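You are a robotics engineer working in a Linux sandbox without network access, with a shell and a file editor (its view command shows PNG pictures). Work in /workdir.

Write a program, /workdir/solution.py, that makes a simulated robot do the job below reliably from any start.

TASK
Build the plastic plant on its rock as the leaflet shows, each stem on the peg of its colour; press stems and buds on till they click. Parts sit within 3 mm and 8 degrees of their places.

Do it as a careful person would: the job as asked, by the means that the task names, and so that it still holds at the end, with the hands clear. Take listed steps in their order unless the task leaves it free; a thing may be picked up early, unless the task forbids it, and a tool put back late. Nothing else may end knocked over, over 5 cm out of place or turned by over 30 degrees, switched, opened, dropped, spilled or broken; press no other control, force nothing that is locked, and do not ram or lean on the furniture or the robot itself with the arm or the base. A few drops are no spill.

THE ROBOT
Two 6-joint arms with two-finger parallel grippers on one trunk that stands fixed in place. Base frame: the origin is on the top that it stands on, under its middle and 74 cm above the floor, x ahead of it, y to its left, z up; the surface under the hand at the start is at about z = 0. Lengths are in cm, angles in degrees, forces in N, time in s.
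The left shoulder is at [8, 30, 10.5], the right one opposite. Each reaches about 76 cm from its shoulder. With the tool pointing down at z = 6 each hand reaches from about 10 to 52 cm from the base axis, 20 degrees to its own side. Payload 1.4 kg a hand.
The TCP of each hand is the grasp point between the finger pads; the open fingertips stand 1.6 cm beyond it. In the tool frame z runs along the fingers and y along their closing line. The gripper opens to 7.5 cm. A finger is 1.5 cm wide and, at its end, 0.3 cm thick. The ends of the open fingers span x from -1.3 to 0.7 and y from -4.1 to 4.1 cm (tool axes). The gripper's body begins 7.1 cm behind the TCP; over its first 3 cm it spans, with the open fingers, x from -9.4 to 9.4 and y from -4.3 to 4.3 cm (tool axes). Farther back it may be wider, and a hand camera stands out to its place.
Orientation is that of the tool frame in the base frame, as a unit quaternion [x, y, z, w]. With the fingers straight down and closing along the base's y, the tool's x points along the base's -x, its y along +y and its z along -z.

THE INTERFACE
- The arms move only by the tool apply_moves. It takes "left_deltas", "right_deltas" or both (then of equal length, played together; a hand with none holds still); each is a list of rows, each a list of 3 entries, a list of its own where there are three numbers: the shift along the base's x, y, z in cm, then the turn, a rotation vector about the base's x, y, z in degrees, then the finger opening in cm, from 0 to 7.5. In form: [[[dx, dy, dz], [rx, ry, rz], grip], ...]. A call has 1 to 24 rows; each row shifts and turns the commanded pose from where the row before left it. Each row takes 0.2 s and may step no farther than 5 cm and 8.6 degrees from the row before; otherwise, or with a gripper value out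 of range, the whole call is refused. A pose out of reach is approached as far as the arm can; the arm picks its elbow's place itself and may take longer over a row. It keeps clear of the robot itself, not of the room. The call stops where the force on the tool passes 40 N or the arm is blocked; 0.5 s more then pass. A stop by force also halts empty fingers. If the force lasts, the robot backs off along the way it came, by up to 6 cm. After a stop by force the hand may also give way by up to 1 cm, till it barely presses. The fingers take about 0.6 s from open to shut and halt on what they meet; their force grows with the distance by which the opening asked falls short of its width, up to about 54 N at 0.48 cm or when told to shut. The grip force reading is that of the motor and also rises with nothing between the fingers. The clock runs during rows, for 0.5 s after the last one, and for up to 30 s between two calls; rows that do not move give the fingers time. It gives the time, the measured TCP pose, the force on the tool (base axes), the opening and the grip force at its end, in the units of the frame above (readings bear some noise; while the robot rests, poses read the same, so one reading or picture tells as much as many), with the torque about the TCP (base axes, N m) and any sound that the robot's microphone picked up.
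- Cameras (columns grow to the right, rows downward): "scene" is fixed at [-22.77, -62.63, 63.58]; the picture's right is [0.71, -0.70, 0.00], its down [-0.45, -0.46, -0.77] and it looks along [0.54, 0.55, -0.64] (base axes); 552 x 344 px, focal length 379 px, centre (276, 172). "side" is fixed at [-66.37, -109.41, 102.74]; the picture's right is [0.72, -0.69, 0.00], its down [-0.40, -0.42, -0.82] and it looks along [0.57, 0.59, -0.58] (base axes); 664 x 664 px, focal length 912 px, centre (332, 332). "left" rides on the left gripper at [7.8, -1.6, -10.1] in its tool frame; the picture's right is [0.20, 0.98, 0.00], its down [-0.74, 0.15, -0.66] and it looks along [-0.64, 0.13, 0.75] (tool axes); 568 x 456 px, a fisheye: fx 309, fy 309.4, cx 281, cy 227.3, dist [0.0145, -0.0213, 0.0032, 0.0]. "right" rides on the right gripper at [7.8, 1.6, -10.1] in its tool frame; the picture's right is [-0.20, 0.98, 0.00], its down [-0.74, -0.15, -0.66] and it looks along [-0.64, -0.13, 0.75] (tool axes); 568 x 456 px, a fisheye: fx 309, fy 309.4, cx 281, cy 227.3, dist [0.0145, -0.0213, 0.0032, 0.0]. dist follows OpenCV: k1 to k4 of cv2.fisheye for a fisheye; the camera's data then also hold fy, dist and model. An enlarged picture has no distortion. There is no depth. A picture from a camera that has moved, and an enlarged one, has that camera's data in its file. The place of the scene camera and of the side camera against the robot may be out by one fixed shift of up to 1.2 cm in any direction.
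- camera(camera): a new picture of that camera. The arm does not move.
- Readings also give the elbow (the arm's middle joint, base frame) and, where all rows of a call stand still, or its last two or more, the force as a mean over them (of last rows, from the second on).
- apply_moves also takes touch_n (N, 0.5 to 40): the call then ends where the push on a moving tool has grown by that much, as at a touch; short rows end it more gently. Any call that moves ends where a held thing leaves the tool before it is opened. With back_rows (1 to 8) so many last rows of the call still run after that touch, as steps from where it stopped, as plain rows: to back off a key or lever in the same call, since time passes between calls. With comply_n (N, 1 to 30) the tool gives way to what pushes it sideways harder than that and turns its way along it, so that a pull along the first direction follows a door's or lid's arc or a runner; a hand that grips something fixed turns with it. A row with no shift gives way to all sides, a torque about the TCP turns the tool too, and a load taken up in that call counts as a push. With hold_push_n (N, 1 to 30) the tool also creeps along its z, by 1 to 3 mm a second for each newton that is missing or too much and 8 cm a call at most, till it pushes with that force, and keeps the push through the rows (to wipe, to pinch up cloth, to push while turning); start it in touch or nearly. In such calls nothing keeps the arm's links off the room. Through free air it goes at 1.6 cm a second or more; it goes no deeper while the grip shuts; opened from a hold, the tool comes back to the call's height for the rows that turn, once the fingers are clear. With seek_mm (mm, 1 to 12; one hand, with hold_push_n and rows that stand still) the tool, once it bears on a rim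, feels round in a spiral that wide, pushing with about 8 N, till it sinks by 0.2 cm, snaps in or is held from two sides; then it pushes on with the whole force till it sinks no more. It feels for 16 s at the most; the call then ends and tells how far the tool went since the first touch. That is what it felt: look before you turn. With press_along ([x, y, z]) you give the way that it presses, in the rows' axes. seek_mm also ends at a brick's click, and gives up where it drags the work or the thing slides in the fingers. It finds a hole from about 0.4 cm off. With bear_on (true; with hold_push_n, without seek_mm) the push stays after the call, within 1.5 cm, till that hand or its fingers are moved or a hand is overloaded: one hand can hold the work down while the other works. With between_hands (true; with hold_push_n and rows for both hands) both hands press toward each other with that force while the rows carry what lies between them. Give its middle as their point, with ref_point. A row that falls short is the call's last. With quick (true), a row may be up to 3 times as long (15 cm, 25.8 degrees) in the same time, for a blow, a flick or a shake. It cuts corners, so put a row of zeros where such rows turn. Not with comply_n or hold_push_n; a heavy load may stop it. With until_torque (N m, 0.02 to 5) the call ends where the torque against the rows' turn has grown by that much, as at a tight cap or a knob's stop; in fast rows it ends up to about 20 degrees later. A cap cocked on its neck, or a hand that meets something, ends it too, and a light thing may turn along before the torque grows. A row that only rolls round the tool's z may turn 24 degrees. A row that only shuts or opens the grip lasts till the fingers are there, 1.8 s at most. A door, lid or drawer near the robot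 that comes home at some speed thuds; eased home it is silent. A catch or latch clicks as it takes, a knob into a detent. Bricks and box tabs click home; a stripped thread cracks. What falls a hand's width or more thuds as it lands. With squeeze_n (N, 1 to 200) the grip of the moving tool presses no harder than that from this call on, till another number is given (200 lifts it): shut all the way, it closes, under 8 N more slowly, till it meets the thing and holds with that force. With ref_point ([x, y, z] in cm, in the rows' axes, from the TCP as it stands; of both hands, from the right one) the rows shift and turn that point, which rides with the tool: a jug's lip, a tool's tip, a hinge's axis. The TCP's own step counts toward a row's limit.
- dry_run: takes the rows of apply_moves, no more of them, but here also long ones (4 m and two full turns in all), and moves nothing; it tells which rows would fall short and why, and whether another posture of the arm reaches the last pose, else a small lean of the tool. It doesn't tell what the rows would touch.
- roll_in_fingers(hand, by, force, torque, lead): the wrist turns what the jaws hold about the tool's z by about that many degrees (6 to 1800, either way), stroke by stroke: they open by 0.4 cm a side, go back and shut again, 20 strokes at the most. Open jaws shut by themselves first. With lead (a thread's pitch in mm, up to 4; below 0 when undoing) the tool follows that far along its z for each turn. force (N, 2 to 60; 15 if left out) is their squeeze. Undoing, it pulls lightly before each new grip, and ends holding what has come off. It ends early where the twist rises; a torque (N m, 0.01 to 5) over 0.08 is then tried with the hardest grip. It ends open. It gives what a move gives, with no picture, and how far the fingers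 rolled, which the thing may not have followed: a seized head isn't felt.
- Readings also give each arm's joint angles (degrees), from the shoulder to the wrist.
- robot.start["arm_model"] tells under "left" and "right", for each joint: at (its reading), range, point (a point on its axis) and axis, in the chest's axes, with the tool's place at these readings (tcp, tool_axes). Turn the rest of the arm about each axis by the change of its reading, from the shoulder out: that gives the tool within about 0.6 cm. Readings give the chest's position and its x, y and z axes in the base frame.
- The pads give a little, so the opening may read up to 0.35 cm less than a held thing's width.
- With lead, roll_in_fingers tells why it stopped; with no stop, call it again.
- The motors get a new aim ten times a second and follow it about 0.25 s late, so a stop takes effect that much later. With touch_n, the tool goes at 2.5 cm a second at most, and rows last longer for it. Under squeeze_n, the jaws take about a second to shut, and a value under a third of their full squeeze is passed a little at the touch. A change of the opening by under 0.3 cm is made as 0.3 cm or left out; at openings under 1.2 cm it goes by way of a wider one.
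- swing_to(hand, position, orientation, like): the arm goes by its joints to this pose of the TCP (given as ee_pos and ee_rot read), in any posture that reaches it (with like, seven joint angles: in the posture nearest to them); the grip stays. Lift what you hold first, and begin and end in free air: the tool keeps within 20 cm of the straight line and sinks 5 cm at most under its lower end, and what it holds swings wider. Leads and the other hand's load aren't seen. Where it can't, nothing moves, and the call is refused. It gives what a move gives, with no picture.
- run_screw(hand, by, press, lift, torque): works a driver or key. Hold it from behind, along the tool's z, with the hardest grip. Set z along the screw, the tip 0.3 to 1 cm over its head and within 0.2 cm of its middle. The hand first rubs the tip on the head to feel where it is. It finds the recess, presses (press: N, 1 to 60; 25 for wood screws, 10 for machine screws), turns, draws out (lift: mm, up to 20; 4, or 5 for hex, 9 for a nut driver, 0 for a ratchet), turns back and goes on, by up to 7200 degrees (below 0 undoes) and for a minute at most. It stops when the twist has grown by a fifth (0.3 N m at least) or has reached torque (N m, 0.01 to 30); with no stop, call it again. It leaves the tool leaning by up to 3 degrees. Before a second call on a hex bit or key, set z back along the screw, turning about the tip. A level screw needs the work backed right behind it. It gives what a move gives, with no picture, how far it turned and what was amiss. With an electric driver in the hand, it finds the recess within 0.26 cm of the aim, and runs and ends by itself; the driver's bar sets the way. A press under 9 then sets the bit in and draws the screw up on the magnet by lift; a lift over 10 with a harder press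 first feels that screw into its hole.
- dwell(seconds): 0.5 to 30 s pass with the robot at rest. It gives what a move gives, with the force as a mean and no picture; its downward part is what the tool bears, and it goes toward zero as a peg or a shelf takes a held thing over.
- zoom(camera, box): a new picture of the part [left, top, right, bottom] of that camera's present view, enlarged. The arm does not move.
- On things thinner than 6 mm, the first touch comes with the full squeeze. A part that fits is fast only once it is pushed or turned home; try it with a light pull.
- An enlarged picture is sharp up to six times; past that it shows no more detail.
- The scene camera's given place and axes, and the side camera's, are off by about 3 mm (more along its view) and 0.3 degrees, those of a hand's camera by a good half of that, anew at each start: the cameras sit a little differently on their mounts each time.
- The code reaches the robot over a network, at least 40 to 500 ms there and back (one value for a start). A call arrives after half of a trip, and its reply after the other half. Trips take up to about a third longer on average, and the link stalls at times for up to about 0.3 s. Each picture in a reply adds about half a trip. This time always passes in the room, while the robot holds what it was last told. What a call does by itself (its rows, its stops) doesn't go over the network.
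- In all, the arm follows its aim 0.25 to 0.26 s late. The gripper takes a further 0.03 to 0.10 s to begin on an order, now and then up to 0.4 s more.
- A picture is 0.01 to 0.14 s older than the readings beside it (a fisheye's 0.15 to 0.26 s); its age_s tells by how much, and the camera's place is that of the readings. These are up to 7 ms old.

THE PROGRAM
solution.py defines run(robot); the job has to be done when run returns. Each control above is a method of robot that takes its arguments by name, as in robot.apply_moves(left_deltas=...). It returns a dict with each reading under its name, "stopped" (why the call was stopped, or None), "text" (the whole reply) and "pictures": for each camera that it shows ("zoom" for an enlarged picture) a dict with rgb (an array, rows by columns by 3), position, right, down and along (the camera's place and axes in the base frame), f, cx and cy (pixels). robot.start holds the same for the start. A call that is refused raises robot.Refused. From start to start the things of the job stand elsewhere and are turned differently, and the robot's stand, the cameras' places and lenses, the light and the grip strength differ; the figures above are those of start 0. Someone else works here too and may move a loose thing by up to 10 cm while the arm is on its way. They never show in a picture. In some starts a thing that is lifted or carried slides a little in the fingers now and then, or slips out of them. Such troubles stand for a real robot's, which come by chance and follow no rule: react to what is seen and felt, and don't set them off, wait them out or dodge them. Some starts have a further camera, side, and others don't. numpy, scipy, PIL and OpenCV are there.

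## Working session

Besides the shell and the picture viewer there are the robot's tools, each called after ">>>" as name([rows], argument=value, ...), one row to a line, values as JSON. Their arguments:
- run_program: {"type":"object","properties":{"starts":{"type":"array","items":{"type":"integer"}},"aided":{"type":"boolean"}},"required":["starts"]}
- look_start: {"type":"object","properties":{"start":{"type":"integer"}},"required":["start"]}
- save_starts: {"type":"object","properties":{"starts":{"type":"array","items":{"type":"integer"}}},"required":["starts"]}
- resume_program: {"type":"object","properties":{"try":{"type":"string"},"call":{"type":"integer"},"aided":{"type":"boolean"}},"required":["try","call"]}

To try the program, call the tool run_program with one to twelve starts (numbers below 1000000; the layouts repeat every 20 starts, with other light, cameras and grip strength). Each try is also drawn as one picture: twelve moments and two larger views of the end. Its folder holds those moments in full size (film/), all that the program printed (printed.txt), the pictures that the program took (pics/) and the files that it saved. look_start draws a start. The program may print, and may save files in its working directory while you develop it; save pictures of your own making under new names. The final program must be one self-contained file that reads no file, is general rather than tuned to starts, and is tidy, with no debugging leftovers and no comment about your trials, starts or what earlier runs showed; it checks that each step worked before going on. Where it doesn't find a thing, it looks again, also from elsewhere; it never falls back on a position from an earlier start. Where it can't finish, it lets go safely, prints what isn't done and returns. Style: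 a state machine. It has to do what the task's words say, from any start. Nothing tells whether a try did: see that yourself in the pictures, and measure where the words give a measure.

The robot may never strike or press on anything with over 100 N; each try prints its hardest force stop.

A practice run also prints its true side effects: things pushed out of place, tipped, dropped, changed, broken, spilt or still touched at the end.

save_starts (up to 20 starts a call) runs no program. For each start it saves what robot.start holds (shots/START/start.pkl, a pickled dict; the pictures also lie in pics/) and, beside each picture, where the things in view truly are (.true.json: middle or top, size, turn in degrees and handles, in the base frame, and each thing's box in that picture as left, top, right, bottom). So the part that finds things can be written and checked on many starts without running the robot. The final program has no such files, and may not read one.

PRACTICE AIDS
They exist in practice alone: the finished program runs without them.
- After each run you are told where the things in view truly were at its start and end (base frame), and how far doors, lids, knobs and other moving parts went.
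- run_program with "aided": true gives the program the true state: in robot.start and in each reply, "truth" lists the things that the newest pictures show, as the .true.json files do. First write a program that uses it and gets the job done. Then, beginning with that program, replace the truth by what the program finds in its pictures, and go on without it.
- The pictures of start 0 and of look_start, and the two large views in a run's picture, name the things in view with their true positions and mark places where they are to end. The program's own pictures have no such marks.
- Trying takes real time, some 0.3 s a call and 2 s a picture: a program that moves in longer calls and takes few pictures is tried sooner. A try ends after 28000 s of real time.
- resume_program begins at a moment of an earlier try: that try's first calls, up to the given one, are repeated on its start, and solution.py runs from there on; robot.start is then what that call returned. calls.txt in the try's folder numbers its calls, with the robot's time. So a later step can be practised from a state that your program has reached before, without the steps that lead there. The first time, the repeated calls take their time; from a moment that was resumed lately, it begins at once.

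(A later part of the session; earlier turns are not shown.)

>>> run_program(starts=[80,81,82,83,84,85,86,87,88,89,90,91])

```text
start 80: the program ran to its end; ended at 1577 s after 952 calls; force stops 0; side effects: none; picture: runs/045_start80/film.png
truly, at the start (base frame, cm): cast rock base middle [33.0, -8.0, 1.4], turned -90.0 degrees; broad green leaf ring middle [45.0, 8.8, 1.3], turned 90.0 degrees; feathery teal leaf ring middle [45.0, 16.7, 1.3], turned 113.0 degrees; feathery teal leaf ring middle [36.0, 16.7, 1.3], turned 136.0 degrees; red leaf ring middle [33.7, -32.7, 1.3], turned 159.0 degrees; small yellow leaf ring middle [33.8, -40.7, 1.3], turned -178.0 degrees; broad green leaf ring middle [36.0, 24.6, 1.3], turned 101.0 degrees; broad green leaf ring middle [36.0, 8.8, 1.3], turned 124.0 degrees; feathery teal leaf ring middle [27.0, 24.6, 1.3], turned 147.0 degrees; feathery teal leaf ring middle [27.0, 16.7, 1.3], turned 170.0 degrees; red leaf ring middle [12.4, -42.7, 0.9], turned -158.0 degrees; small yellow leaf ring middle [33.8, -24.7, 1.3], turned -144.0 degrees; broad green leaf ring middle [27.0, 8.8, 1.3], turned 112.0 degrees; red leaf ring middle [26.6, -24.6, 1.3], turned 135.0 degrees; small yellow leaf ring middle [26.7, -32.7, 1.3], turned 158.0 degrees; black plant stem middle [46.0, -40.7, 6.3], turned -90.0 degrees
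truly, at the end (base frame, cm): cast rock base middle [32.9, -8.1, 1.4], turned -90.0 degrees; broad green leaf ring middle [33.0, -8.0, 6.3], turned 57.0 degrees; feathery teal leaf ring middle [32.9, -1.0, 8.1], turned 79.0 degrees; feathery teal leaf ring middle [32.9, -1.0, 6.3], turned 113.0 degrees; red leaf ring middle [32.8, -15.1, 6.3], turned -169.0 degrees; small yellow leaf ring middle [32.9, -15.1, 8.1], turned -130.0 degrees; broad green leaf ring middle [33.0, -1.1, 4.5], turned 29.0 degrees; broad green leaf ring middle [32.9, -8.1, 4.5], turned 152.0 degrees; feathery teal leaf ring middle [32.9, -8.0, 9.9], turned 46.0 degrees; feathery teal leaf ring middle [33.0, -8.1, 8.1], turned 141.0 degrees; red leaf ring middle [33.0, -8.1, 11.7], turned 14.0 degrees; small yellow leaf ring middle [32.9, -1.1, 11.7], turned -126.0 degrees; broad green leaf ring middle [32.9, -15.1, 4.5], turned 91.0 degrees; red leaf ring middle [32.8, -1.1, 9.9], turned -170.0 degrees; small yellow leaf ring middle [33.0, -8.1, 13.5], turned -142.0 degrees; black plant stem middle [32.9, -1.1, 7.7], turned -25.0 degrees
real time 1930 cpu 81

start 81: the program ran to its end; ended at 1693 s after 1003 calls; force stops 0; side effects: none; picture: runs/045_start81/film.png
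truly, at the start (base frame, cm): cast rock base middle [33.3, -7.7, 1.4], turned -90.0 degrees; broad green leaf ring middle [45.4, 9.0, 1.3], turned 90.0 degrees; feathery teal leaf ring middle [45.4, 16.9, 1.3], turned 113.0 degrees; feathery teal leaf ring middle [36.4, 17.0, 1.3], turned 136.0 degrees; red leaf ring middle [33.8, -32.4, 1.3], turned 159.0 degrees; small yellow leaf ring middle [33.9, -40.4, 1.3], turned -178.0 degrees; broad green leaf ring middle [36.4, 24.9, 1.3], turned 101.0 degrees; broad green leaf ring middle [36.4, 9.1, 1.3], turned 124.0 degrees; feathery teal leaf ring middle [27.4, 24.9, 1.3], turned 147.0 degrees; feathery teal leaf ring middle [27.4, 17.0, 1.3], turned 170.0 degrees; red leaf ring middle [21.2, -50.6, 0.9], turned -130.0 degrees; small yellow leaf ring middle [34.0, -24.4, 1.3], turned -144.0 degrees; broad green leaf ring middle [27.4, 9.1, 1.3], turned 112.0 degrees; red leaf ring middle [26.8, -24.3, 1.3], turned 135.0 degrees; small yellow leaf ring middle [26.9, -32.4, 1.3], turned 158.0 degrees; black plant stem middle [46.1, -40.5, 6.3], turned -90.0 degrees
truly, at the end (base frame, cm): cast rock base middle [33.2, -7.7, 1.4], turned -90.0 degrees; broad green leaf ring middle [33.2, -7.7, 6.3], turned 55.0 degrees; feathery teal leaf ring middle [33.2, -7.7, 8.1], turned 80.0 degrees; feathery teal leaf ring middle [33.3, -0.8, 6.3], turned 113.0 degrees; red leaf ring middle [33.1, -14.7, 6.3], turned -170.0 degrees; small yellow leaf ring middle [33.2, -14.8, 8.1], turned -131.0 degrees; broad green leaf ring middle [33.3, -0.8, 4.5], turned 28.0 degrees; broad green leaf ring middle [33.2, -7.8, 4.5], turned 150.0 degrees; feathery teal leaf ring middle [33.3, -7.7, 9.9], turned 46.0 degrees; feathery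 teal leaf ring middle [33.2, -0.7, 8.1], turned 139.0 degrees; red leaf ring middle [33.4, -0.8, 9.9], turned -15.0 degrees; small yellow leaf ring middle [33.2, -0.8, 11.7], turned -125.0 degrees; broad green leaf ring middle [33.2, -14.8, 4.5], turned 89.0 degrees; red leaf ring middle [33.1, -7.7, 11.7], turned 165.0 degrees; small yellow leaf ring middle [33.2, -7.7, 13.5], turned -143.0 degrees; black plant stem middle [33.3, -0.7, 7.7], turned -23.0 degrees
approach: the part is not where it was
real time 1956 cpu 95

start 82: the program ran to its end; ended at 1657 s after 952 calls; force stops 0; side effects: none; picture: runs/045_start82/film.png
truly, at the start (base frame, cm): cast rock base middle [33.0, 2.0, 1.4], turned -90.0 degrees; broad green leaf ring middle [45.0, 18.8, 1.3], turned 90.0 degrees; feathery teal leaf ring middle [45.0, 26.7, 1.3], turned 113.0 degrees; feathery teal leaf ring middle [36.0, 26.7, 1.3], turned 136.0 degrees; red leaf ring middle [33.7, -22.7, 1.3], turned 159.0 degrees; small yellow leaf ring middle [33.8, -30.7, 1.3], turned -178.0 degrees; broad green leaf ring middle [36.0, 34.6, 1.3], turned 101.0 degrees; broad green leaf ring middle [36.0, 18.8, 1.3], turned 124.0 degrees; feathery teal leaf ring middle [27.0, 34.6, 1.3], turned 147.0 degrees; feathery teal leaf ring middle [27.0, 26.7, 1.3], turned 170.0 degrees; red leaf ring middle [15.5, -33.1, 0.9], turned -100.0 degrees; small yellow leaf ring middle [33.8, -14.7, 1.3], turned -144.0 degrees; broad green leaf ring middle [27.0, 18.8, 1.3], turned 112.0 degrees; red leaf ring middle [26.6, -14.6, 1.3], turned 135.0 degrees; small yellow leaf ring middle [26.7, -22.7, 1.3], turned 158.0 degrees; black plant stem middle [46.0, -30.7, 6.3], turned -90.0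 degrees
truly, at the end (base frame, cm): cast rock base middle [33.0, 2.0, 1.4], turned -90.0 degrees; broad green leaf ring middle [33.0, 2.0, 6.3], turned 55.0 degrees; feathery teal leaf ring middle [33.0, 9.0, 8.1], turned 79.0 degrees; feathery teal leaf ring middle [33.0, 9.0, 6.3], turned 115.0 degrees; red leaf ring middle [32.8, -5.1, 6.3], turned -167.0 degrees; small yellow leaf ring middle [33.0, 9.0, 11.7], turned -127.0 degrees; broad green leaf ring middle [33.0, 8.9, 4.5], turned 29.0 degrees; broad green leaf ring middle [33.0, -5.0, 4.5], turned 92.0 degrees; feathery teal leaf ring middle [33.0, 2.0, 8.1], turned 78.0 degrees; feathery teal leaf ring middle [33.0, 2.0, 9.9], turned 164.0 degrees; red leaf ring middle [33.0, 1.9, 11.7], turned -44.0 degrees; small yellow leaf ring middle [33.0, -5.0, 8.1], turned -129.0 degrees; broad green leaf ring middle [33.0, 2.0, 4.5], turned 89.0 degrees; red leaf ring middle [32.9, 9.0, 9.9], turned 141.0 degrees; small yellow leaf ring middle [33.0, 2.0, 13.5], turned -148.0 degrees; black plant stem middle [33.0, 9.0, 7.7], turned -34.0 degrees
real time 2022 cpu 85

start 83: the program ran to its end; ended at 2304 s after 1106 calls; force stops 1, the hardest at 40 N; side effects: none; picture: runs/045_start83/film.png
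truly, at the start (base frame, cm): cast rock base middle [33.0, 2.0, 1.4], turned -90.0 degrees; broad green leaf ring middle [45.0, 18.8, 1.3], turned 90.0 degrees; feathery teal leaf ring middle [45.0, 26.7, 1.3], turned 113.0 degrees; feathery teal leaf ring middle [36.0, 26.7, 1.3], turned 136.0 degrees; red leaf ring middle [33.7, -22.7, 1.3], turned 159.0 degrees; small yellow leaf ring middle [33.8, -30.7, 1.3], turned -178.0 degrees; broad green leaf ring middle [36.0, 34.6, 1.3], turned 101.0 degrees; broad green leaf ring middle [36.0, 18.8, 1.3], turned 124.0 degrees; feathery teal leaf ring middle [27.0, 34.6, 1.3], turned 147.0 degrees; feathery teal leaf ring middle [27.0, 26.7, 1.3], turned 170.0 degrees; red leaf ring middle [16.2, -30.4, 0.9], turned -34.0 degrees; small yellow leaf ring middle [33.8, -14.7, 1.3], turned -144.0 degrees; broad green leaf ring middle [27.0, 18.8, 1.3], turned 112.0 degrees; red leaf ring middle [26.6, -14.6, 1.3], turned 135.0 degrees; small yellow leaf ring middle [26.7, -22.7, 1.3], turned 158.0 degrees; black plant stem middle [46.0, -30.7, 6.3], turned -90.0 degrees
truly, at the end (base frame, cm): cast rock base middle [33.0, 2.0, 1.4], turned -90.0 degrees; broad green leaf ring middle [33.0, 2.0, 6.3], turned 56.0 degrees; feathery teal leaf ring middle [32.9, 9.0, 8.1], turned 79.0 degrees; feathery teal leaf ring middle [32.9, 9.0, 6.3], turned 116.0 degrees; red leaf ring middle [32.9, -5.1, 6.3], turned -167.0 degrees; small yellow leaf ring middle [33.0, -5.0, 8.1], turned -131.0 degrees; broad green leaf ring middle [33.0, -5.0, 4.5], turned 30.0 degrees; broad green leaf ring middle [33.0, 9.0, 4.5], turned 91.0 degrees; feathery teal leaf ring middle [33.0, 2.0, 8.1], turned 79.0 degrees; feathery teal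 leaf ring middle [33.0, 2.1, 9.9], turned 165.0 degrees; red leaf ring middle [33.1, 2.0, 11.7], turned 9.0 degrees; small yellow leaf ring middle [33.0, 9.1, 11.7], turned -81.0 degrees; broad green leaf ring middle [33.0, 2.0, 4.5], turned 90.0 degrees; red leaf ring middle [32.9, 9.1, 9.9], turned 140.0 degrees; small yellow leaf ring middle [33.0, 2.0, 13.5], turned -146.0 degrees; black plant stem middle [33.0, 9.0, 7.7], turned -28.0 degrees
approach: the part is not where it was
approach: the arm was stopped: stopped in row 24 (right hand): the force on the tool passed its limit at 40 N (the readings are from after the stop); the commanded pose is now the measured one
real time 2705 cpu 100

start 84: the program ran to its end; ended at 1910 s after 976 calls; force stops 0; side effects: none; picture: runs/045_start84/film.png
truly, at the start (base frame, cm): cast rock base middle [33.4, 2.4, 1.4], turned -90.0 degrees; broad green leaf ring middle [45.5, 19.1, 1.3], turned 90.0 degrees; feathery teal leaf ring middle [45.5, 27.0, 1.3], turned 113.0 degrees; feathery teal leaf ring middle [36.5, 27.0, 1.3], turned 136.0 degrees; red leaf ring middle [34.0, -22.3, 1.3], turned 159.0 degrees; small yellow leaf ring middle [34.1, -30.3, 1.3], turned -178.0 degrees; broad green leaf ring middle [36.6, 34.9, 1.3], turned 101.0 degrees; broad green leaf ring middle [36.5, 19.1, 1.3], turned 124.0 degrees; feathery teal leaf ring middle [27.6, 35.0, 1.3], turned 147.0 degrees; feathery teal leaf ring middle [27.5, 27.1, 1.3], turned 170.0 degrees; red leaf ring middle [25.3, -39.7, 0.9], turned -156.0 degrees; small yellow leaf ring middle [34.2, -14.3, 1.3], turned -144.0 degrees; broad green leaf ring middle [27.5, 19.2, 1.3], turned 112.0 degrees; red leaf ring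 middle [27.0, -14.2, 1.3], turned 135.0 degrees; small yellow leaf ring middle [27.0, -22.3, 1.3], turned 158.0 degrees; black plant stem middle [46.3, -30.4, 6.3], turned -90.0 degrees
truly, at the end (base frame, cm): cast rock base middle [33.4, 2.4, 1.4], turned -90.0 degrees; broad green leaf ring middle [33.4, 2.4, 6.3], turned 55.0 degrees; feathery teal leaf ring middle [33.4, 9.4, 8.1], turned 79.0 degrees; feathery teal leaf ring middle [33.5, 9.4, 6.3], turned 115.0 degrees; red leaf ring middle [33.3, -4.7, 6.3], turned -168.0 degrees; small yellow leaf ring middle [33.4, 9.3, 11.7], turned -126.0 degrees; broad green leaf ring middle [33.4, 9.4, 4.5], turned 29.0 degrees; broad green leaf ring middle [33.4, -4.6, 4.5], turned 91.0 degrees; feathery teal leaf ring middle [33.4, 2.4, 8.1], turned 79.0 degrees; feathery teal leaf ring middle [33.4, 2.4, 9.9], turned 106.0 degrees; red leaf ring middle [33.5, 2.3, 11.7], turned -46.0 degrees; small yellow leaf ring middle [33.4, -4.7, 8.1], turned -131.0 degrees; broad green leaf ring middle [33.5, 2.3, 4.5], turned 86.0 degrees; red leaf ring middle [33.3, 9.5, 9.9], turned 140.0 degrees; small yellow leaf ring middle [33.5, 2.4, 13.5], turned -148.0 degrees; black plant stem middle [33.4, 9.4, 7.7], turned -38.0 degrees
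approach: the part is not where it was
real time 2186 cpu 84

start 85: the program ran to its end; ended at 1693 s after 1017 calls; force stops 0; side effects: none; picture: runs/045_start85/film.png
truly, at the start (base frame, cm): cast rock base middle [33.0, -8.0, 1.4], turned -90.0 degrees; broad green leaf ring middle [45.0, 8.8, 1.3], turned 90.0 degrees; feathery teal leaf ring middle [45.0, 16.7, 1.3], turned 113.0 degrees; feathery teal leaf ring middle [36.0, 16.7, 1.3], turned 136.0 degrees; red leaf ring middle [33.7, -32.7, 1.3], turned 159.0 degrees; small yellow leaf ring middle [33.8, -40.7, 1.3], turned -178.0 degrees; broad green leaf ring middle [36.0, 24.6, 1.3], turned 101.0 degrees; broad green leaf ring middle [36.0, 8.8, 1.3], turned 124.0 degrees; feathery teal leaf ring middle [27.0, 24.6, 1.3], turned 147.0 degrees; feathery teal leaf ring middle [27.0, 16.7, 1.3], turned 170.0 degrees; red leaf ring middle [11.4, -41.2, 0.9], turned 61.0 degrees; small yellow leaf ring middle [33.8, -24.7, 1.3], turned -144.0 degrees; broad green leaf ring middle [27.0, 8.8, 1.3], turned 112.0 degrees; red leaf ring middle [26.6, -24.6, 1.3], turned 135.0 degrees; small yellow leaf ring middle [26.7, -32.7, 1.3], turned 158.0 degrees; black plant stem middle [46.0, -40.7, 6.3], turned -90.0 degrees
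truly, at the end (base frame, cm): cast rock base middle [33.0, -8.0, 1.4], turned -90.0 degrees; broad green leaf ring middle [33.1, -8.0, 6.3], turned 55.0 degrees; feathery teal leaf ring middle [33.0, -8.0, 8.1], turned 79.0 degrees; feathery teal leaf ring middle [33.0, -1.0, 6.3], turned 114.0 degrees; red leaf ring middle [32.8, -15.0, 6.3], turned -169.0 degrees; small yellow leaf ring middle [32.9, -15.0, 8.1], turned -130.0 degrees; broad green leaf ring middle [33.0, -1.0, 4.5], turned 29.0 degrees; broad green leaf ring middle [33.0, -8.0, 4.5], turned 145.0 degrees; feathery teal leaf ring middle [33.0, -8.0, 9.9], turned 45.0 degrees; feathery teal leaf ring middle [33.0, -1.0, 8.1], turned 140.0 degrees; red leaf ring middle [33.0, -7.9, 11.7], turned 60.0 degrees; small yellow leaf ring middle [32.9, -1.0, 11.7], turned -125.0 degrees; broad green leaf ring middle [33.0, -15.0, 4.5], turned 91.0 degrees; red leaf ring middle [32.9, -1.1, 9.9], turned -170.0 degrees; small yellow leaf ring middle [33.0, -8.0, 13.5], turned -146.0 degrees; black plant stem middle [33.0, -1.0, 7.7], turned -25.0 degrees
not done: the green ring at the brown peg is turned wrongly
real time 2041 cpu 84

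start 86: the program ran to its end; ended at 2185 s after 1040 calls; force stops 0; side effects: none; picture: runs/045_start86/film.png
truly, at the start (base frame, cm): cast rock base middle [33.0, 22.0, 1.4], turned -90.0 degrees; broad green leaf ring middle [45.0, 38.8, 1.3], turned 90.0 degrees; feathery teal leaf ring middle [45.0, 46.7, 1.3], turned 113.0 degrees; feathery teal leaf ring middle [36.0, 46.7, 1.3], turned 136.0 degrees; red leaf ring middle [33.7, -2.7, 1.3], turned 159.0 degrees; small yellow leaf ring middle [33.8, -10.7, 1.3], turned -178.0 degrees; broad green leaf ring middle [36.0, 54.6, 1.3], turned 101.0 degrees; broad green leaf ring middle [36.0, 38.8, 1.3], turned 124.0 degrees; feathery teal leaf ring middle [27.0, 54.6, 1.3], turned 147.0 degrees; feathery teal leaf ring middle [27.0, 46.7, 1.3], turned 170.0 degrees; red leaf ring middle [9.8, -12.0, 0.9], turned 20.0 degrees; small yellow leaf ring middle [33.8, 5.3, 1.3], turned -144.0 degrees; broad green leaf ring middle [27.0, 38.8, 1.3], turned 112.0 degrees; red leaf ring middle [26.6, 5.4, 1.3], turned 135.0 degrees; small yellow leaf ring middle [26.7, -2.7, 1.3], turned 158.0 degrees; black plant stem middle [46.0, -10.7, 6.3], turned -90.0 degrees
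truly, at the end (base frame, cm): cast rock base middle [32.9, 22.0, 1.4], turned -90.0 degrees; broad green leaf ring middle [33.0, 22.1, 6.3], turned 54.0 degrees; feathery teal leaf ring middle [32.9, 22.1, 9.9], turned 103.0 degrees; feathery teal leaf ring middle [32.9, 22.0, 8.1], turned 81.0 degrees; red leaf ring middle [32.8, 29.0, 9.9], turned -170.0 degrees; small yellow leaf ring middle [32.9, 22.1, 13.5], turned -146.0 degrees; broad green leaf ring middle [33.0, 22.0, 4.5], turned 28.0 degrees; broad green leaf ring middle [32.8, 15.1, 4.5], turned 90.0 degrees; feathery teal leaf ring middle [33.0, 29.0, 6.3], turned 114.0 degrees; feathery teal leaf ring middle [33.0, 29.0, 8.1], turned 140.0 degrees; red leaf ring middle [32.9, 22.1, 11.7], turned 163.0 degrees; small yellow leaf ring middle [32.9, 29.0, 11.7], turned -125.0 degrees; broad green leaf ring middle [33.0, 29.1, 4.5], turned 89.0 degrees; red leaf ring middle [32.7, 15.1, 6.3], turned -170.0 degrees; small yellow leaf ring middle [32.9, 15.1, 8.1], turned -178.0 degrees; black plant stem middle [33.0, 29.0, 7.7], turned -52.0 degrees
real time 2543 cpu 84

start 87: the program ran to its end; ended at 1769 s after 967 calls; force stops 0; side effects: none; picture: runs/045_start87/film.png
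truly, at the start (base frame, cm): cast rock base middle [33.0, -3.0, 1.4], turned -90.0 degrees; broad green leaf ring middle [45.0, 13.8, 1.3], turned 90.0 degrees; feathery teal leaf ring middle [45.0, 21.7, 1.3], turned 113.0 degrees; feathery teal leaf ring middle [36.0, 21.7, 1.3], turned 136.0 degrees; red leaf ring middle [33.7, -27.7, 1.3], turned 159.0 degrees; small yellow leaf ring middle [33.8, -35.7, 1.3], turned -178.0 degrees; broad green leaf ring middle [36.0, 29.6, 1.3], turned 101.0 degrees; broad green leaf ring middle [36.0, 13.8, 1.3], turned 124.0 degrees; feathery teal leaf ring middle [27.0, 29.6, 1.3], turned 147.0 degrees; feathery teal leaf ring middle [27.0, 21.7, 1.3], turned 170.0 degrees; red leaf ring middle [26.5, -41.7, 1.0], turned -149.0 degrees; small yellow leaf ring middle [33.8, -19.7, 1.3], turned -144.0 degrees; broad green leaf ring middle [27.0, 13.8, 1.3], turned 112.0 degrees; red leaf ring middle [26.6, -19.6, 1.3], turned 135.0 degrees; small yellow leaf ring middle [26.7, -27.7, 1.3], turned 158.0 degrees; black plant stem middle [46.0, -35.7, 6.3], turned -90.0 degrees
truly, at the end (base frame, cm): cast rock base middle [33.0, -3.0, 1.4], turned -90.0 degrees; broad green leaf ring middle [33.0, -3.0, 6.3], turned 53.0 degrees; feathery teal leaf ring middle [33.0, 4.0, 8.1], turned 77.0 degrees; feathery teal leaf ring middle [33.0, 4.0, 6.3], turned 113.0 degrees; red leaf ring middle [32.8, -10.0, 6.3], turned -166.0 degrees; small yellow leaf ring middle [33.0, 3.9, 11.7], turned -125.0 degrees; broad green leaf ring middle [33.0, -3.0, 4.5], turned 27.0 degrees; broad green leaf ring middle [33.0, 4.0, 4.5], turned 88.0 degrees; feathery teal leaf ring middle [33.0, -3.0, 9.9], turned 43.0 degrees; feathery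 teal leaf ring middle [33.0, -3.0, 8.1], turned 138.0 degrees; red leaf ring middle [33.0, -3.1, 11.7], turned -40.0 degrees; small yellow leaf ring middle [32.9, -10.0, 8.1], turned -129.0 degrees; broad green leaf ring middle [33.0, -10.0, 4.5], turned 92.0 degrees; red leaf ring middle [32.9, 4.1, 9.9], turned 140.0 degrees; small yellow leaf ring middle [33.0, -3.1, 13.5], turned -144.0 degrees; black plant stem middle [33.0, 4.0, 7.7], turned -28.0 degrees
approach: the part is not where it was
real time 2109 cpu 84

start 88: the program ran to its end; ended at 1879 s after 972 calls; force stops 0; side effects: none; picture: runs/045_start88/film.png
truly, at the start (base frame, cm): cast rock base middle [33.0, 2.0, 1.4], turned -90.0 degrees; broad green leaf ring middle [45.0, 18.8, 1.3], turned 90.0 degrees; feathery teal leaf ring middle [45.0, 26.7, 1.3], turned 113.0 degrees; feathery teal leaf ring middle [36.0, 26.7, 1.3], turned 136.0 degrees; red leaf ring middle [33.7, -22.7, 1.3], turned 159.0 degrees; small yellow leaf ring middle [33.8, -30.7, 1.3], turned -178.0 degrees; broad green leaf ring middle [36.0, 34.6, 1.3], turned 101.0 degrees; broad green leaf ring middle [36.0, 18.8, 1.3], turned 124.0 degrees; feathery teal leaf ring middle [27.0, 34.6, 1.3], turned 147.0 degrees; feathery teal leaf ring middle [27.0, 26.7, 1.3], turned 170.0 degrees; red leaf ring middle [17.9, -39.5, 0.9], turned 59.0 degrees; small yellow leaf ring middle [33.8, -14.7, 1.3], turned -144.0 degrees; broad green leaf ring middle [27.0, 18.8, 1.3], turned 112.0 degrees; red leaf ring middle [26.6, -14.6, 1.3], turned 135.0 degrees; small yellow leaf ring middle [26.7, -22.7, 1.3], turned 158.0 degrees; black plant stem middle [46.0, -30.7, 6.3], turned -90.0 degrees
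truly, at the end (base frame, cm): cast rock base middle [33.0, 2.0, 1.4], turned -90.0 degrees; broad green leaf ring middle [33.0, 2.0, 6.3], turned 55.0 degrees; feathery teal leaf ring middle [33.0, 9.1, 8.1], turned 78.0 degrees; feathery teal leaf ring middle [33.0, 9.0, 6.3], turned 115.0 degrees; red leaf ring middle [32.8, -5.0, 6.3], turned -167.0 degrees; small yellow leaf ring middle [33.0, 9.0, 11.7], turned -125.0 degrees; broad green leaf ring middle [33.0, 9.1, 4.5], turned 29.0 degrees; broad green leaf ring middle [32.9, -5.0, 4.5], turned 90.0 degrees; feathery teal leaf ring middle [33.0, 2.0, 8.1], turned 78.0 degrees; feathery teal leaf ring middle [33.0, 2.0, 9.9], turned 105.0 degrees; red leaf ring middle [32.9, 2.0, 11.7], turned -144.0 degrees; small yellow leaf ring middle [32.9, -5.0, 8.1], turned -129.0 degrees; broad green leaf ring middle [33.0, 2.0, 4.5], turned 89.0 degrees; red leaf ring middle [32.9, 9.1, 9.9], turned 139.0 degrees; small yellow leaf ring middle [33.0, 2.0, 13.5], turned -146.0 degrees; black plant stem middle [33.0, 9.0, 7.7], turned -25.0 degrees
approach: the part is not where it was
real time 2199 cpu 82

start 89: the program ran to its end; ended at 2061 s after 971 calls; force stops 0; side effects: none; picture: runs/045_start89/film.png
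truly, at the start (base frame, cm): cast rock base middle [33.0, 2.0, 1.4], turned -90.0 degrees; broad green leaf ring middle [45.0, 18.8, 1.3], turned 90.0 degrees; feathery teal leaf ring middle [45.0, 26.7, 1.3], turned 113.0 degrees; feathery teal leaf ring middle [36.0, 26.7, 1.3], turned 136.0 degrees; red leaf ring middle [33.7, -22.7, 1.3], turned 159.0 degrees; small yellow leaf ring middle [33.8, -30.7, 1.3], turned -178.0 degrees; broad green leaf ring middle [36.0, 34.6, 1.3], turned 101.0 degrees; broad green leaf ring middle [36.0, 18.8, 1.3], turned 124.0 degrees; feathery teal leaf ring middle [27.0, 34.6, 1.3], turned 147.0 degrees; feathery teal leaf ring middle [27.0, 26.7, 1.3], turned 170.0 degrees; red leaf ring middle [26.6, -30.7, 1.3], turned -167.0 degrees; small yellow leaf ring middle [33.8, -14.7, 1.3], turned -144.0 degrees; broad green leaf ring middle [27.0, 18.8, 1.3], turned 112.0 degrees; red leaf ring middle [26.6, -14.6, 1.3], turned 135.0 degrees; small yellow leaf ring middle [26.7, -22.7, 1.3], turned 158.0 degrees; black plant stem middle [46.0, -30.7, 6.3], turned -90.0 degrees
truly, at the end (base frame, cm): cast rock base middle [33.0, 2.0, 1.4], turned -90.0 degrees; broad green leaf ring middle [33.0, 2.0, 6.3], turned 58.0 degrees; feathery teal leaf ring middle [33.1, 9.0, 6.3], turned 55.0 degrees; feathery teal leaf ring middle [32.9, 2.0, 9.9], turned -135.0 degrees; red leaf ring middle [32.9, -5.1, 6.3], turned -165.0 degrees; small yellow leaf ring middle [33.0, 8.9, 11.7], turned -125.0 degrees; broad green leaf ring middle [33.0, -5.0, 4.5], turned 30.0 degrees; broad green leaf ring middle [33.0, 8.9, 4.5], turned 94.0 degrees; feathery teal leaf ring middle [33.0, 9.0, 8.1], turned 79.0 degrees; feathery teal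 leaf ring middle [33.0, 2.0, 8.1], turned 82.0 degrees; red leaf ring middle [33.0, 1.8, 11.7], turned -90.0 degrees; small yellow leaf ring middle [33.0, -5.1, 8.1], turned -129.0 degrees; broad green leaf ring middle [33.0, 2.0, 4.5], turned 92.0 degrees; red leaf ring middle [33.0, 9.1, 9.9], turned 138.0 degrees; small yellow leaf ring middle [33.0, 2.0, 13.5], turned -143.0 degrees; black plant stem middle [33.0, 9.0, 7.7], turned -33.0 degrees
carry: the arm was stopped: stopped in row 14 (left hand): the held thing left the tool; the commanded pose is now the measured one
align: the part sits askew in the fingers
real time 2393 cpu 91

start 90: the program ran to its end; ended at 1749 s after 1020 calls; force stops 0; side effects: none; picture: runs/045_start90/film.png
truly, at the start (base frame, cm): cast rock base middle [33.0, 2.0, 1.4], turned -90.0 degrees; broad green leaf ring middle [45.0, 18.8, 1.3], turned 90.0 degrees; feathery teal leaf ring middle [45.0, 26.7, 1.3], turned 113.0 degrees; feathery teal leaf ring middle [36.0, 26.7, 1.3], turned 136.0 degrees; red leaf ring middle [33.7, -22.7, 1.3], turned 159.0 degrees; small yellow leaf ring middle [33.8, -30.7, 1.3], turned -178.0 degrees; broad green leaf ring middle [36.0, 34.6, 1.3], turned 101.0 degrees; broad green leaf ring middle [36.0, 18.8, 1.3], turned 124.0 degrees; feathery teal leaf ring middle [27.0, 34.6, 1.3], turned 147.0 degrees; feathery teal leaf ring middle [27.0, 26.7, 1.3], turned 170.0 degrees; red leaf ring middle [16.4, -37.0, 0.9], turned -12.0 degrees; small yellow leaf ring middle [33.8, -14.7, 1.3], turned -144.0 degrees; broad green leaf ring middle [27.0, 18.8, 1.3], turned 112.0 degrees; red leaf ring middle [26.6, -14.6, 1.3], turned 135.0 degrees; small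 yellow leaf ring middle [26.7, -22.7, 1.3], turned 158.0 degrees; black plant stem middle [46.0, -30.7, 6.3], turned -90.0 degrees
truly, at the end (base frame, cm): cast rock base middle [33.0, 2.0, 1.4], turned -90.0 degrees; broad green leaf ring middle [33.0, 2.0, 6.3], turned 54.0 degrees; feathery teal leaf ring middle [33.0, 9.0, 8.1], turned 77.0 degrees; feathery teal leaf ring middle [32.9, 9.0, 6.3], turned 115.0 degrees; red leaf ring middle [32.8, -5.1, 6.3], turned -166.0 degrees; small yellow leaf ring middle [32.9, 8.9, 11.7], turned -126.0 degrees; broad green leaf ring middle [33.0, -5.0, 4.5], turned 31.0 degrees; broad green leaf ring middle [32.9, 9.0, 4.5], turned 88.0 degrees; feathery teal leaf ring middle [32.9, 2.0, 8.1], turned 77.0 degrees; feathery teal leaf ring middle [33.0, 2.0, 9.9], turned 104.0 degrees; red leaf ring middle [33.1, 2.0, 11.7], turned 10.0 degrees; small yellow leaf ring middle [32.9, -5.0, 8.1], turned -129.0 degrees; broad green leaf ring middle [32.9, 2.0, 4.5], turned 88.0 degrees; red leaf ring middle [32.9, 9.1, 9.9], turned 137.0 degrees; small yellow leaf ring middle [33.0, 2.0, 13.5], turned -147.0 degrees; black plant stem middle [33.0, 9.0, 7.7], turned -37.0 degrees
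align: the part sits askew in the fingers
real time 2186 cpu 87

start 91: the program ran to its end; ended at 1575 s after 908 calls; force stops 0; side effects: none; picture: runs/045_start91/film.png
truly, at the start (base frame, cm): cast rock base middle [33.0, 2.0, 1.4], turned -90.0 degrees; broad green leaf ring middle [45.0, 18.8, 1.3], turned 90.0 degrees; feathery teal leaf ring middle [45.0, 26.7, 1.3], turned 113.0 degrees; feathery teal leaf ring middle [36.0, 26.7, 1.3], turned 136.0 degrees; red leaf ring middle [33.7, -22.7, 1.3], turned 159.0 degrees; small yellow leaf ring middle [33.8, -30.7, 1.3], turned -178.0 degrees; broad green leaf ring middle [36.0, 34.6, 1.3], turned 101.0 degrees; broad green leaf ring middle [36.0, 18.8, 1.3], turned 124.0 degrees; feathery teal leaf ring middle [27.0, 34.6, 1.3], turned 147.0 degrees; feathery teal leaf ring middle [27.0, 26.7, 1.3], turned 170.0 degrees; red leaf ring middle [16.1, -38.4, 0.9], turned -49.0 degrees; small yellow leaf ring middle [33.8, -14.7, 1.3], turned -144.0 degrees; broad green leaf ring middle [27.0, 18.8, 1.3], turned 112.0 degrees; red leaf ring middle [26.6, -14.6, 1.3], turned 135.0 degrees; small yellow leaf ring middle [26.7, -22.7, 1.3], turned 158.0 degrees; black plant stem middle [46.0, -30.7, 6.3], turned -90.0 degrees
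truly, at the end (base frame, cm): cast rock base middle [33.0, 2.0, 1.4], turned -90.0 degrees; broad green leaf ring middle [33.0, 2.0, 6.3], turned 54.0 degrees; feathery teal leaf ring middle [33.0, 9.0, 8.1], turned 80.0 degrees; feathery teal leaf ring middle [32.9, 9.0, 6.3], turned 116.0 degrees; red leaf ring middle [32.9, -5.1, 6.3], turned -165.0 degrees; small yellow leaf ring middle [33.0, 9.0, 11.7], turned -79.0 degrees; broad green leaf ring middle [33.0, 9.0, 4.5], turned 30.0 degrees; broad green leaf ring middle [33.0, -5.0, 4.5], turned 91.0 degrees; feathery teal leaf ring middle [33.0, 2.0, 8.1], turned 76.0 degrees; feathery teal leaf ring middle [33.0, 2.1, 9.9], turned 104.0 degrees; red leaf ring middle [32.9, 2.1, 11.7], turned 111.0 degrees; small yellow leaf ring middle [32.9, -5.0, 8.1], turned -130.0 degrees; broad green leaf ring middle [33.0, 1.9, 4.5], turned 88.0 degrees; red leaf ring middle [32.9, 9.1, 9.9], turned 139.0 degrees; small yellow leaf ring middle [33.0, 2.0, 13.5], turned -147.0 degrees; black plant stem middle [33.0, 9.0, 7.7], turned -29.0 degrees
align: the right hand's camera does not see the part
real time 1890 cpu 76
```

```bash
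cd /workdir/dev; ls ../runs | tail -13; python3 dl.py 45 | cut -c1-1100; for s in 80 81 82 83 84 85 86 87 88 89 90 91; do echo -n "$s snaps $(grep -c snap ../runs/045_start$s/log.txt) thud $(grep -c thud ../runs/045_start$s/log.txt); "; done
```

```text
044_start79
045_start80
045_start81
045_start82
045_start83
045_start84
045_start85
045_start86
045_start87
045_start88
045_start89
045_start90
045_start91
80 
81 
  (wh<gr) <spun -6>#103 AR[ 33.6 -15.2 3.7]22#103 c0.94/0#104 TWIST#104 c0.89/2#105 c0.88/-0#106 c0.95/0#107 CONF#107
  (bl<te) <approach: the part is not where it was>#137 AL[39.7 23.9 0.4 ]22#165 c0.82/-0#176 CONF#176
  (bl<te) <spun -9>#185 AL[33.3 -1.2 7.3]22#185 c0.84/-0#186 TWIST#186 c0.83/1#187 c0.76/-0#188 c0.79/-0#189 CONF#189
82 
  (wh<re) <spun -4>#164 AR[33.3 -4.8 5.5]22#164 c0.98/-0#165 TWIST#165 c0.95/-0#166 c0.96/0#167 c0.96/-0#168 CONF#168
83 
  (wh<ye) <approach: the part is not where it was>#206 AR[ 34.4 -30.0 0.4]22#218 c0.97/-1#227 CONF#227
  (br<ye) <approach: the arm was stopped: stopped in>#236 AR[ 26.3 -22.8 0.4]30#248 c0.95/1#261 CONF#261
84 
  (br<gr) <approach: the part is not where it was>#92 AL[34.1 20.7 0.4]22#118 c0.96/-3#127 CONF#127
  (bl<te) <spun -16>#145 AL[33.6 9.6 5.5]58#145 c0.77/1#146 TWIST#146 c0.85/-1#147 CONF#147
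  (bl<pu) <cannot go on as held>#245 AL[ 34.4 -14.1 0.3]22#245 c0.88/0#256 CONF#256
85 
  (br<gr) <spun 5>#117 AL[45.4 8.2 0.4 ]30#117 c0.90/1#130 CONF#130
86 
  (bl<pu) <rests on the tip>#249 c0.88/0#259 CONF#259 <no click>#259 AL[33.2 28.9 12.7]22#259 c0.88/0#260" CONF#262
87 
  (bl<te) <approach: the part is not where it was>#124 AL[33.3 15.4 0.4 ]22#147 c0.85/-1#156 CONF#156
88 
  (wh<re) <approach: the part is not where it was>#152 AR[ 32.3 -25.0 0.4 ]22#169 c0.96/1#180 CONF#180
89 
  (bl<te) <carry: the arm was stopped: stopped in ro>#117 c0.03/-28#118 c0.30/19#119 AL[45. 26.5 0.4 ]22#143 c0.81/0#154 CONF#154
  (bl<re) <align: the part sits askew in the fingers>#199 c0.97/-1#209 CONF#209
90 
  (bl<re) <align: the part sits askew in the fingers>#199 c0.97/-1#211 CONF#211
91 
  (bl<ye) <align: the right hand's camera does not s>#200 c0.96/1#210 CONF#210
80 snaps 6 thud 0; 81 snaps 6 thud 0; 82 snaps 6 thud 0; 83 snaps 6 thud 0; 84 snaps 6 thud 1; 85 snaps 6 thud 0; 86 snaps 6 thud 0; 87 snaps 6 thud 0; 88 snaps 6 thud 0; 89 snaps 6 thud 0; 90 snaps 6 thud 0; 91 snaps 6 thud 0; 
```

```bash
cd /workdir/runs; grep -n -B14 -A12 "force on the tool passed" 045_start83/log.txt | cut -c1-220 | head -50; echo; grep -n -B14 -A22 thud 045_start84/log.txt | cut -c1-220
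```

```text
288-[1613 #229] load 0.92 [ 0.18 -0.07 -0.17] turn 1 1.22
289-[1613 #229] CARRY
290-[1632 #230] ALIGN
291-[1632 #232] align 0 [ 0.24 -0.31 -1.12] [ 1.6 -0.4  0. ] miss 0.44 gap 1.05
292-[1643 #234] align 1 [ 0.03  0.03 -0.76] [ 2.4 -0.1  0.5] miss 0.03 gap 0.75
293-[1643 #234] INSERT
294-[1647 #235] insert 0 0.63 [-1.7 -1.6 -0.2]
295-[1647 #235] SLIDE
296-[1650 #235] RELEASE
297-[1663 #236] check 0.95 [-0.19 -0.25  0.16] spin -0
298-[1663 #236] CONFIRM
299-[1663 #236] CHOOSE
300-[1663 #236] call 809
301-[1663 #236] APPROACH brown yellow right [ 57.7  -18.69   2.52] pitch 15 
302:[1672 #236]    >> stopped in row 24 (right hand): the force on the tool passed its limit at 40 N (the readings are from after the stop); the commanded pose is now the measured one ['stops so far: 1, the hardest at 40
303:[1672 #236] !! approach: the arm was stopped: stopped in row 24 (right hand): the force on the tool passed its limit at 40 N (the readings are from after the stop); the commanded pose is now the measured one
304-[1672 #236] RECOVER
305-[1672 #236] SURVEY
306-[1677 #236]    >> None ['stops so far: 1, the hardest at 40 N']
307-[1679 #236]    >> None ['stops so far: 1, the hardest at 40 N']
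308-[1679 #236] astray right [ 0.69 -0.43 -2.15  2.27  0.48  0.93]
309-[1682 #236]    >> None ['stops so far: 1, the hardest at 40 N']
310-[1687 #236]    >> None ['stops so far: 1, the hardest at 40 N']
311-[1693 #237]    >> None ['stops so far: 1, the hardest at 40 N']
312-[1698 #237]    >> None ['stops so far: 1, the hardest at 40 N']
313-[1706 #241]    >> None ['stops so far: 1, the hardest at 40 N']
314-[1710 #241]    >> None ['stops so far: 1, the hardest at 40 N']
315-[1717 #244]    >> None ['stops so far: 1, the hardest at 40 N']

97-[510 #92] SURVEY
98-[606 #118] CHOOSE
99-[606 #118] call 336
100-[606 #118] APPROACH brown green left [34.19 20.74  0.41] pitch 22 
101-[613 #119] GRASP
102-[624 #120] load 0.88 [ 0.02 -0.12  0.03] turn 0 1.23
103-[624 #120] CARRY
104-[644 #121] ALIGN
105-[644 #123] align 0 [ 0.28 -0.2  -1.33] [-1.2 -0.3  0. ] miss 0.13 gap 1.33
106-[651 #125] align 1 [ 0.07 -0.02 -0.5 ] [-2.3 -1.  -0.1] miss 0.04 gap 0.50
107-[651 #125] INSERT
108-[655 #126] insert 0 0.77 [-0.1 -0.3  0.5]
109-[655 #126] SLIDE
110-[657 #126] RELEASE
111:[659 #126]    >> None ['heard: thud']
112-[673 #127] check 0.96 [ 0.12 -0.11 -0.09] spin -3
113-[673 #127] CONFIRM
114-[673 #127] CHOOSE
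115-[673 #127] call 370
116-[673 #127] APPROACH brown green left [45.72 19.19  0.41] pitch 22 
117-[681 #128] GRASP
118-[692 #129] load 0.86 [-0.06 -0.02  0.1 ] turn 0 1.2
119-[692 #129] CARRY
120-[707 #130] ALIGN
121-[707 #132] align 0 [ 0.22 -0.02 -0.94] [-1.3 -0.7 -0.2] miss 0.14 gap 0.94
122-[713 #134] align 1 [ 0.09 -0.08 -0.68] [-2.  -1.1 -0.5] miss 0.01 gap 0.68
123-[713 #134] INSERT
124-[716 #135] insert 0 0.57 [-0.4  0.3  1.3]
125-[716 #135] SLIDE
126-[720 #135] slid 5.9 [-1.5  1.6 -0.8]
127-[722 #135] RELEASE
128-[735 #136] twin 0.78 0.52
129-[735 #136] check 0.92 [ 0.15 -0.12 -0.31] spin 1
130-[735 #136] CONFIRM
131-[735 #136] CHOOSE
132-[735 #136] call 403
133-[735 #136] APPROACH black teal left [36.79 27.1   0.4 ] pitch 22 
```

```bash
cd /workdir/runs; grep -n -B24 -A3 "spun 5" 045_start85/log.txt | cut -c1-200; echo;  grep -n -B14 -A42 "rests on the tip" 045_start86/log.txt | cut -c1-200
```

```text
90-[457 #104] INSERT
91-[460 #105] insert 0 0.64 [-1.3  2.  -1. ]
92-[460 #105] SLIDE
93-[463 #105] slid 4.7 [-1.2  0.4 -0.7]
94-[465 #105] RELEASE
95-[476 #106] check 0.93 [ 0.15  0.05 -0.09] spin -1
96-[476 #106] CONFIRM
97-[476 #106] CHOOSE
98-[476 #106] call 302
99-[476 #106] APPROACH brown green right [36.38  8.25  0.4 ] pitch 22 
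100-[493 #107] GRASP
101-[504 #108] load 0.88 [ 0.05 -0.11  0.03] turn 4 1.17
102-[504 #108] CARRY
103-[527 #109] ALIGN
104-[527 #111] align 0 [ 0.04  0.36 -1.5 ] [ 0.4 -0.4 -0.1] miss 0.26 gap 1.49
105-[534 #113] align 1 [ 0.05  0.24 -0.89] [-0.7  0.8 -0.5] miss 0.15 gap 0.89
106-[538 #115] align 2 [ 0.17  0.09 -0.9 ] [-1.2  0.5 -0.6] miss 0.05 gap 0.90
107-[538 #115] INSERT
108-[540 #116] insert 0 0.82 [-1.4 -0.7 -1. ]
109-[540 #116] SLIDE
110-[544 #116] slid 6.5 [ 0.3  0.7 -0.4]
111-[546 #116] RELEASE
112-[559 #117] check 0.95 [ 0.09  0.13 -0.12] spin -5
113-[559 #117] CONFIRM
114:[559 #117] !! spun 5
115-[559 #117] CHOOSE
116-[559 #117] call 345
117-[559 #117] APPROACH brown green left [45.41  8.27  0.4 ] pitch 30 

324-[1833 #238] SET_DOWN
325-[1849 #238] CHOOSE
326-[1849 #238] call 885
327-[1849 #238] APPROACH black purple left [16.77 -0.42  0.98] pitch 58 
328-[1868 #239] GRASP
329-[1880 #240] load 0.98 [-0.02  0.09  0.  ] turn 4 1.87
330-[1880 #240] CARRY
331-[1909 #241] ALIGN
332-[1909 #243] align 0 [ 0.95 -0.03 -2.87] [ 0.2 -0.1  0. ] miss 0.37 gap 2.87
333-[1918 #245] align 1 [ 0.2  -0.02 -0.81] [ 0.3  1.9 -0. ] miss 0.10 gap 0.81
334-[1933 #247] align 2 [ 0.06 -0.07 -0.43] [-0.1  3.  -0. ] miss 0.07 gap 0.43
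335-[1933 #247] INSERT
336-[1937 #248] insert 0 0.07 [-2.5  0.4  1.7]
337-[1943 #249] insert 1 0.06 [-2.8 -0.2 -0.2]
338:[1946 #249] !! rests on the tip
339-[1946 #249] ALIGN
340-[1946 #251] align 0 [-0.05 -0.01 -0.89] [ 0.1  4.4 -0. ] miss 0.15 gap 0.73
341-[1972 #253] align 1 [ 0.05 -0.19 -0.57] [-0.5  3.6 -0. ] miss 0.18 gap 0.55
342-[1997 #255] align 2 [ 0.1  -0.14 -0.42] [-0.2  3.4 -0. ] miss 0.15 gap 0.42
343-[2017 #257] align 3 [ 0.05 -0.01 -0.55] [ 0.3  1.8 -0. ] miss 0.01 gap 0.54
344-[2017 #257] INSERT
345-[2021 #258] insert 0 0.58 [-0.5  2.   1.5]
346-[2021 #258] SLIDE
347-[2024 #258] RELEASE
348-[2042 #259] check 0.88 [ 0.22 -0.07 -0.36] spin 0
349-[2042 #259] CONFIRM
350-[2042 #259] !! no click
351-[2042 #259] APPROACH black purple left [33.28 28.95 12.74] pitch 22 
352-[2048 #260] check 0.88 [ 0.21 -0.04 -0.28] spin 0
353-[2048 #260] GRASP
354-[2057 #261] load 0.83 [0.01 0.02 0.05] turn 3 1.89
355-[2057 #261] PRESS
356-[2057 #261] lean [-0.11  3.33 -0.  ]
357-[2059 #261]    >> None ['heard: snap']
358-[2059 #261] press 5 [-0.   -0.02 -0.13] [-3.89  0.07  4.17] 1.89
359-[2062 #261] RELEASE
360-[2069 #262] check 0.88 [ 0.19 -0.06 -0.43] spin 0
361-[2069 #262] CONFIRM
362-[2069 #262] CHOOSE
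363-[2069 #262] call 987
364-[2069 #262] APPROACH brown pink right [40.03 -6.01  1.02] pitch 78 spot
365-[2084 #263] CHOOSE
366-[2084 #263] call 995
367-[2084 #263] APPROACH brown pink left [40.02 -7.01 -0.55] pitch 22 
368-[2105 #264] GRASP
369-[2116 #265] load 0.84 [-0.13  0.05  0.16] turn 4 1.87
370-[2116 #265] CARRY
371-[2143 #266] ALIGN
372-[2143 #268] align 0 [ 0.59  0.11 -2.42] [-0.2  0.2 -0. ] miss 0.28 gap 2.41
373-[2150 #270] align 1 [ 0.19 -0.03 -0.69] [ 1.3 -0.5  0.1] miss 0.06 gap 0.69
374-[2150 #270] INSERT
375-[2154 #271] insert 0 0.56 [-0.9 -1.1  2.6]
376-[2154 #271] PRESS
377-[2154 #271] lean [ 0.52 -3.24 -0.  ]
378-[2157 #271] press 5 [-0.03 -0.01 -0.1 ] [3.39 0.09 7.63] 1.85
379-[2159 #271]    >> None ['heard: snap']
380-[2159 #271] press 8 [-0.07 -0.03 -0.19] [ 2.9  -0.11 10.49] 1.85
```

```bash
cd /workdir/dev; cat m3.py; sed -n 262,290p ../runs/045_start83/log.txt | cut -c1-200; python3 m3.py 4 380 45:83:206,207,208,209,210,211,212,213,214,215,216,217
```

```text
import sys,glob,cv2,numpy as np,os
# usage: m3.py cols size RUN:start:n,n,n-n ...   (r suffix on n = raw)
cols,S=int(sys.argv[1]),int(sys.argv[2]); ims=[]
for a in sys.argv[3:]:
    r,s,ns=a.split(':'); run=glob.glob(f'/workdir/runs/{int(r):03d}_start{s}')[0]
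    for t in ns.split(','):
        raw=t.endswith('r'); b=t.rstrip('r').split('-')
        for n in range(int(b[0]),int(b[-1])+1):
            fs=[f for f in ([] if raw else [f'{run}/v/fit_{n:03d}.jpg'])+[f'{run}/v/raw_{n:03d}.png'] if os.path.exists(f)]
            if not fs: continue
            im=cv2.imread(fs[0]); k=S/max(im.shape[:2]); im=cv2.resize(im,None,fx=k,fy=k,interpolation=cv2.INTER_AREA)
            o=np.zeros((S,S,3),np.uint8); o[:im.shape[0],:im.shape[1]]=im[:S,:S]
            cv2.putText(o,f's{s} #{n}',(3,S-6),0,.5,(0,255,255),1); ims.append(o)
while len(ims)%cols: ims.append(ims[0]*0)
cv2.imwrite('/workdir/tmp/m.png',np.vstack([np.hstack(ims[i:i+cols]) for i in range(0,len(ims),cols)]))
[1464 #205] CONFIRM
[1464 #205] CHOOSE
[1464 #205] call 709
[1464 #205] APPROACH white yellow right [ 34.23 -14.14   0.41] pitch 22 
[1472 #206] !! approach: the part is not where it was
[1472 #206] RECOVER
[1472 #206] SURVEY
[1520 #218] CHOOSE
[1520 #218] call 741
[1520 #218] APPROACH white yellow right [ 34.45 -30.03   0.41] pitch 22 
[1528 #219] GRASP
[1540 #220] load 0.99 [ 0.06  0.04 -0.13] turn 1 1.22
[1540 #220] CARRY
[1558 #221] ALIGN
[1558 #223] align 0 [ 0.01 -0.32 -1.37] [ 0.3 -0.  -0. ] miss 0.34 gap 1.32
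[1568 #225] align 1 [-0.01  0.03 -0.77] [ 1.9 -0.4  0.3] miss 0.03 gap 0.77
[1568 #225] INSERT
[1572 #226] insert 0 0.71 [ 0.6  0.6 -0.4]
[1572 #226] SLIDE
[1574 #226] RELEASE
[1591 #227] check 0.97 [-0.14 -0.23  0.05] spin -1
[1591 #227] CONFIRM
[1591 #227] CHOOSE
[1591 #227] call 775
[1591 #227] APPROACH black yellow right [ 33.19 -22.35   0.41] pitch 30 
[1601 #228] GRASP
[1613 #229] load 0.92 [ 0.18 -0.07 -0.17] turn 1 1.22
[1613 #229] CARRY
[1632 #230] ALIGN
```

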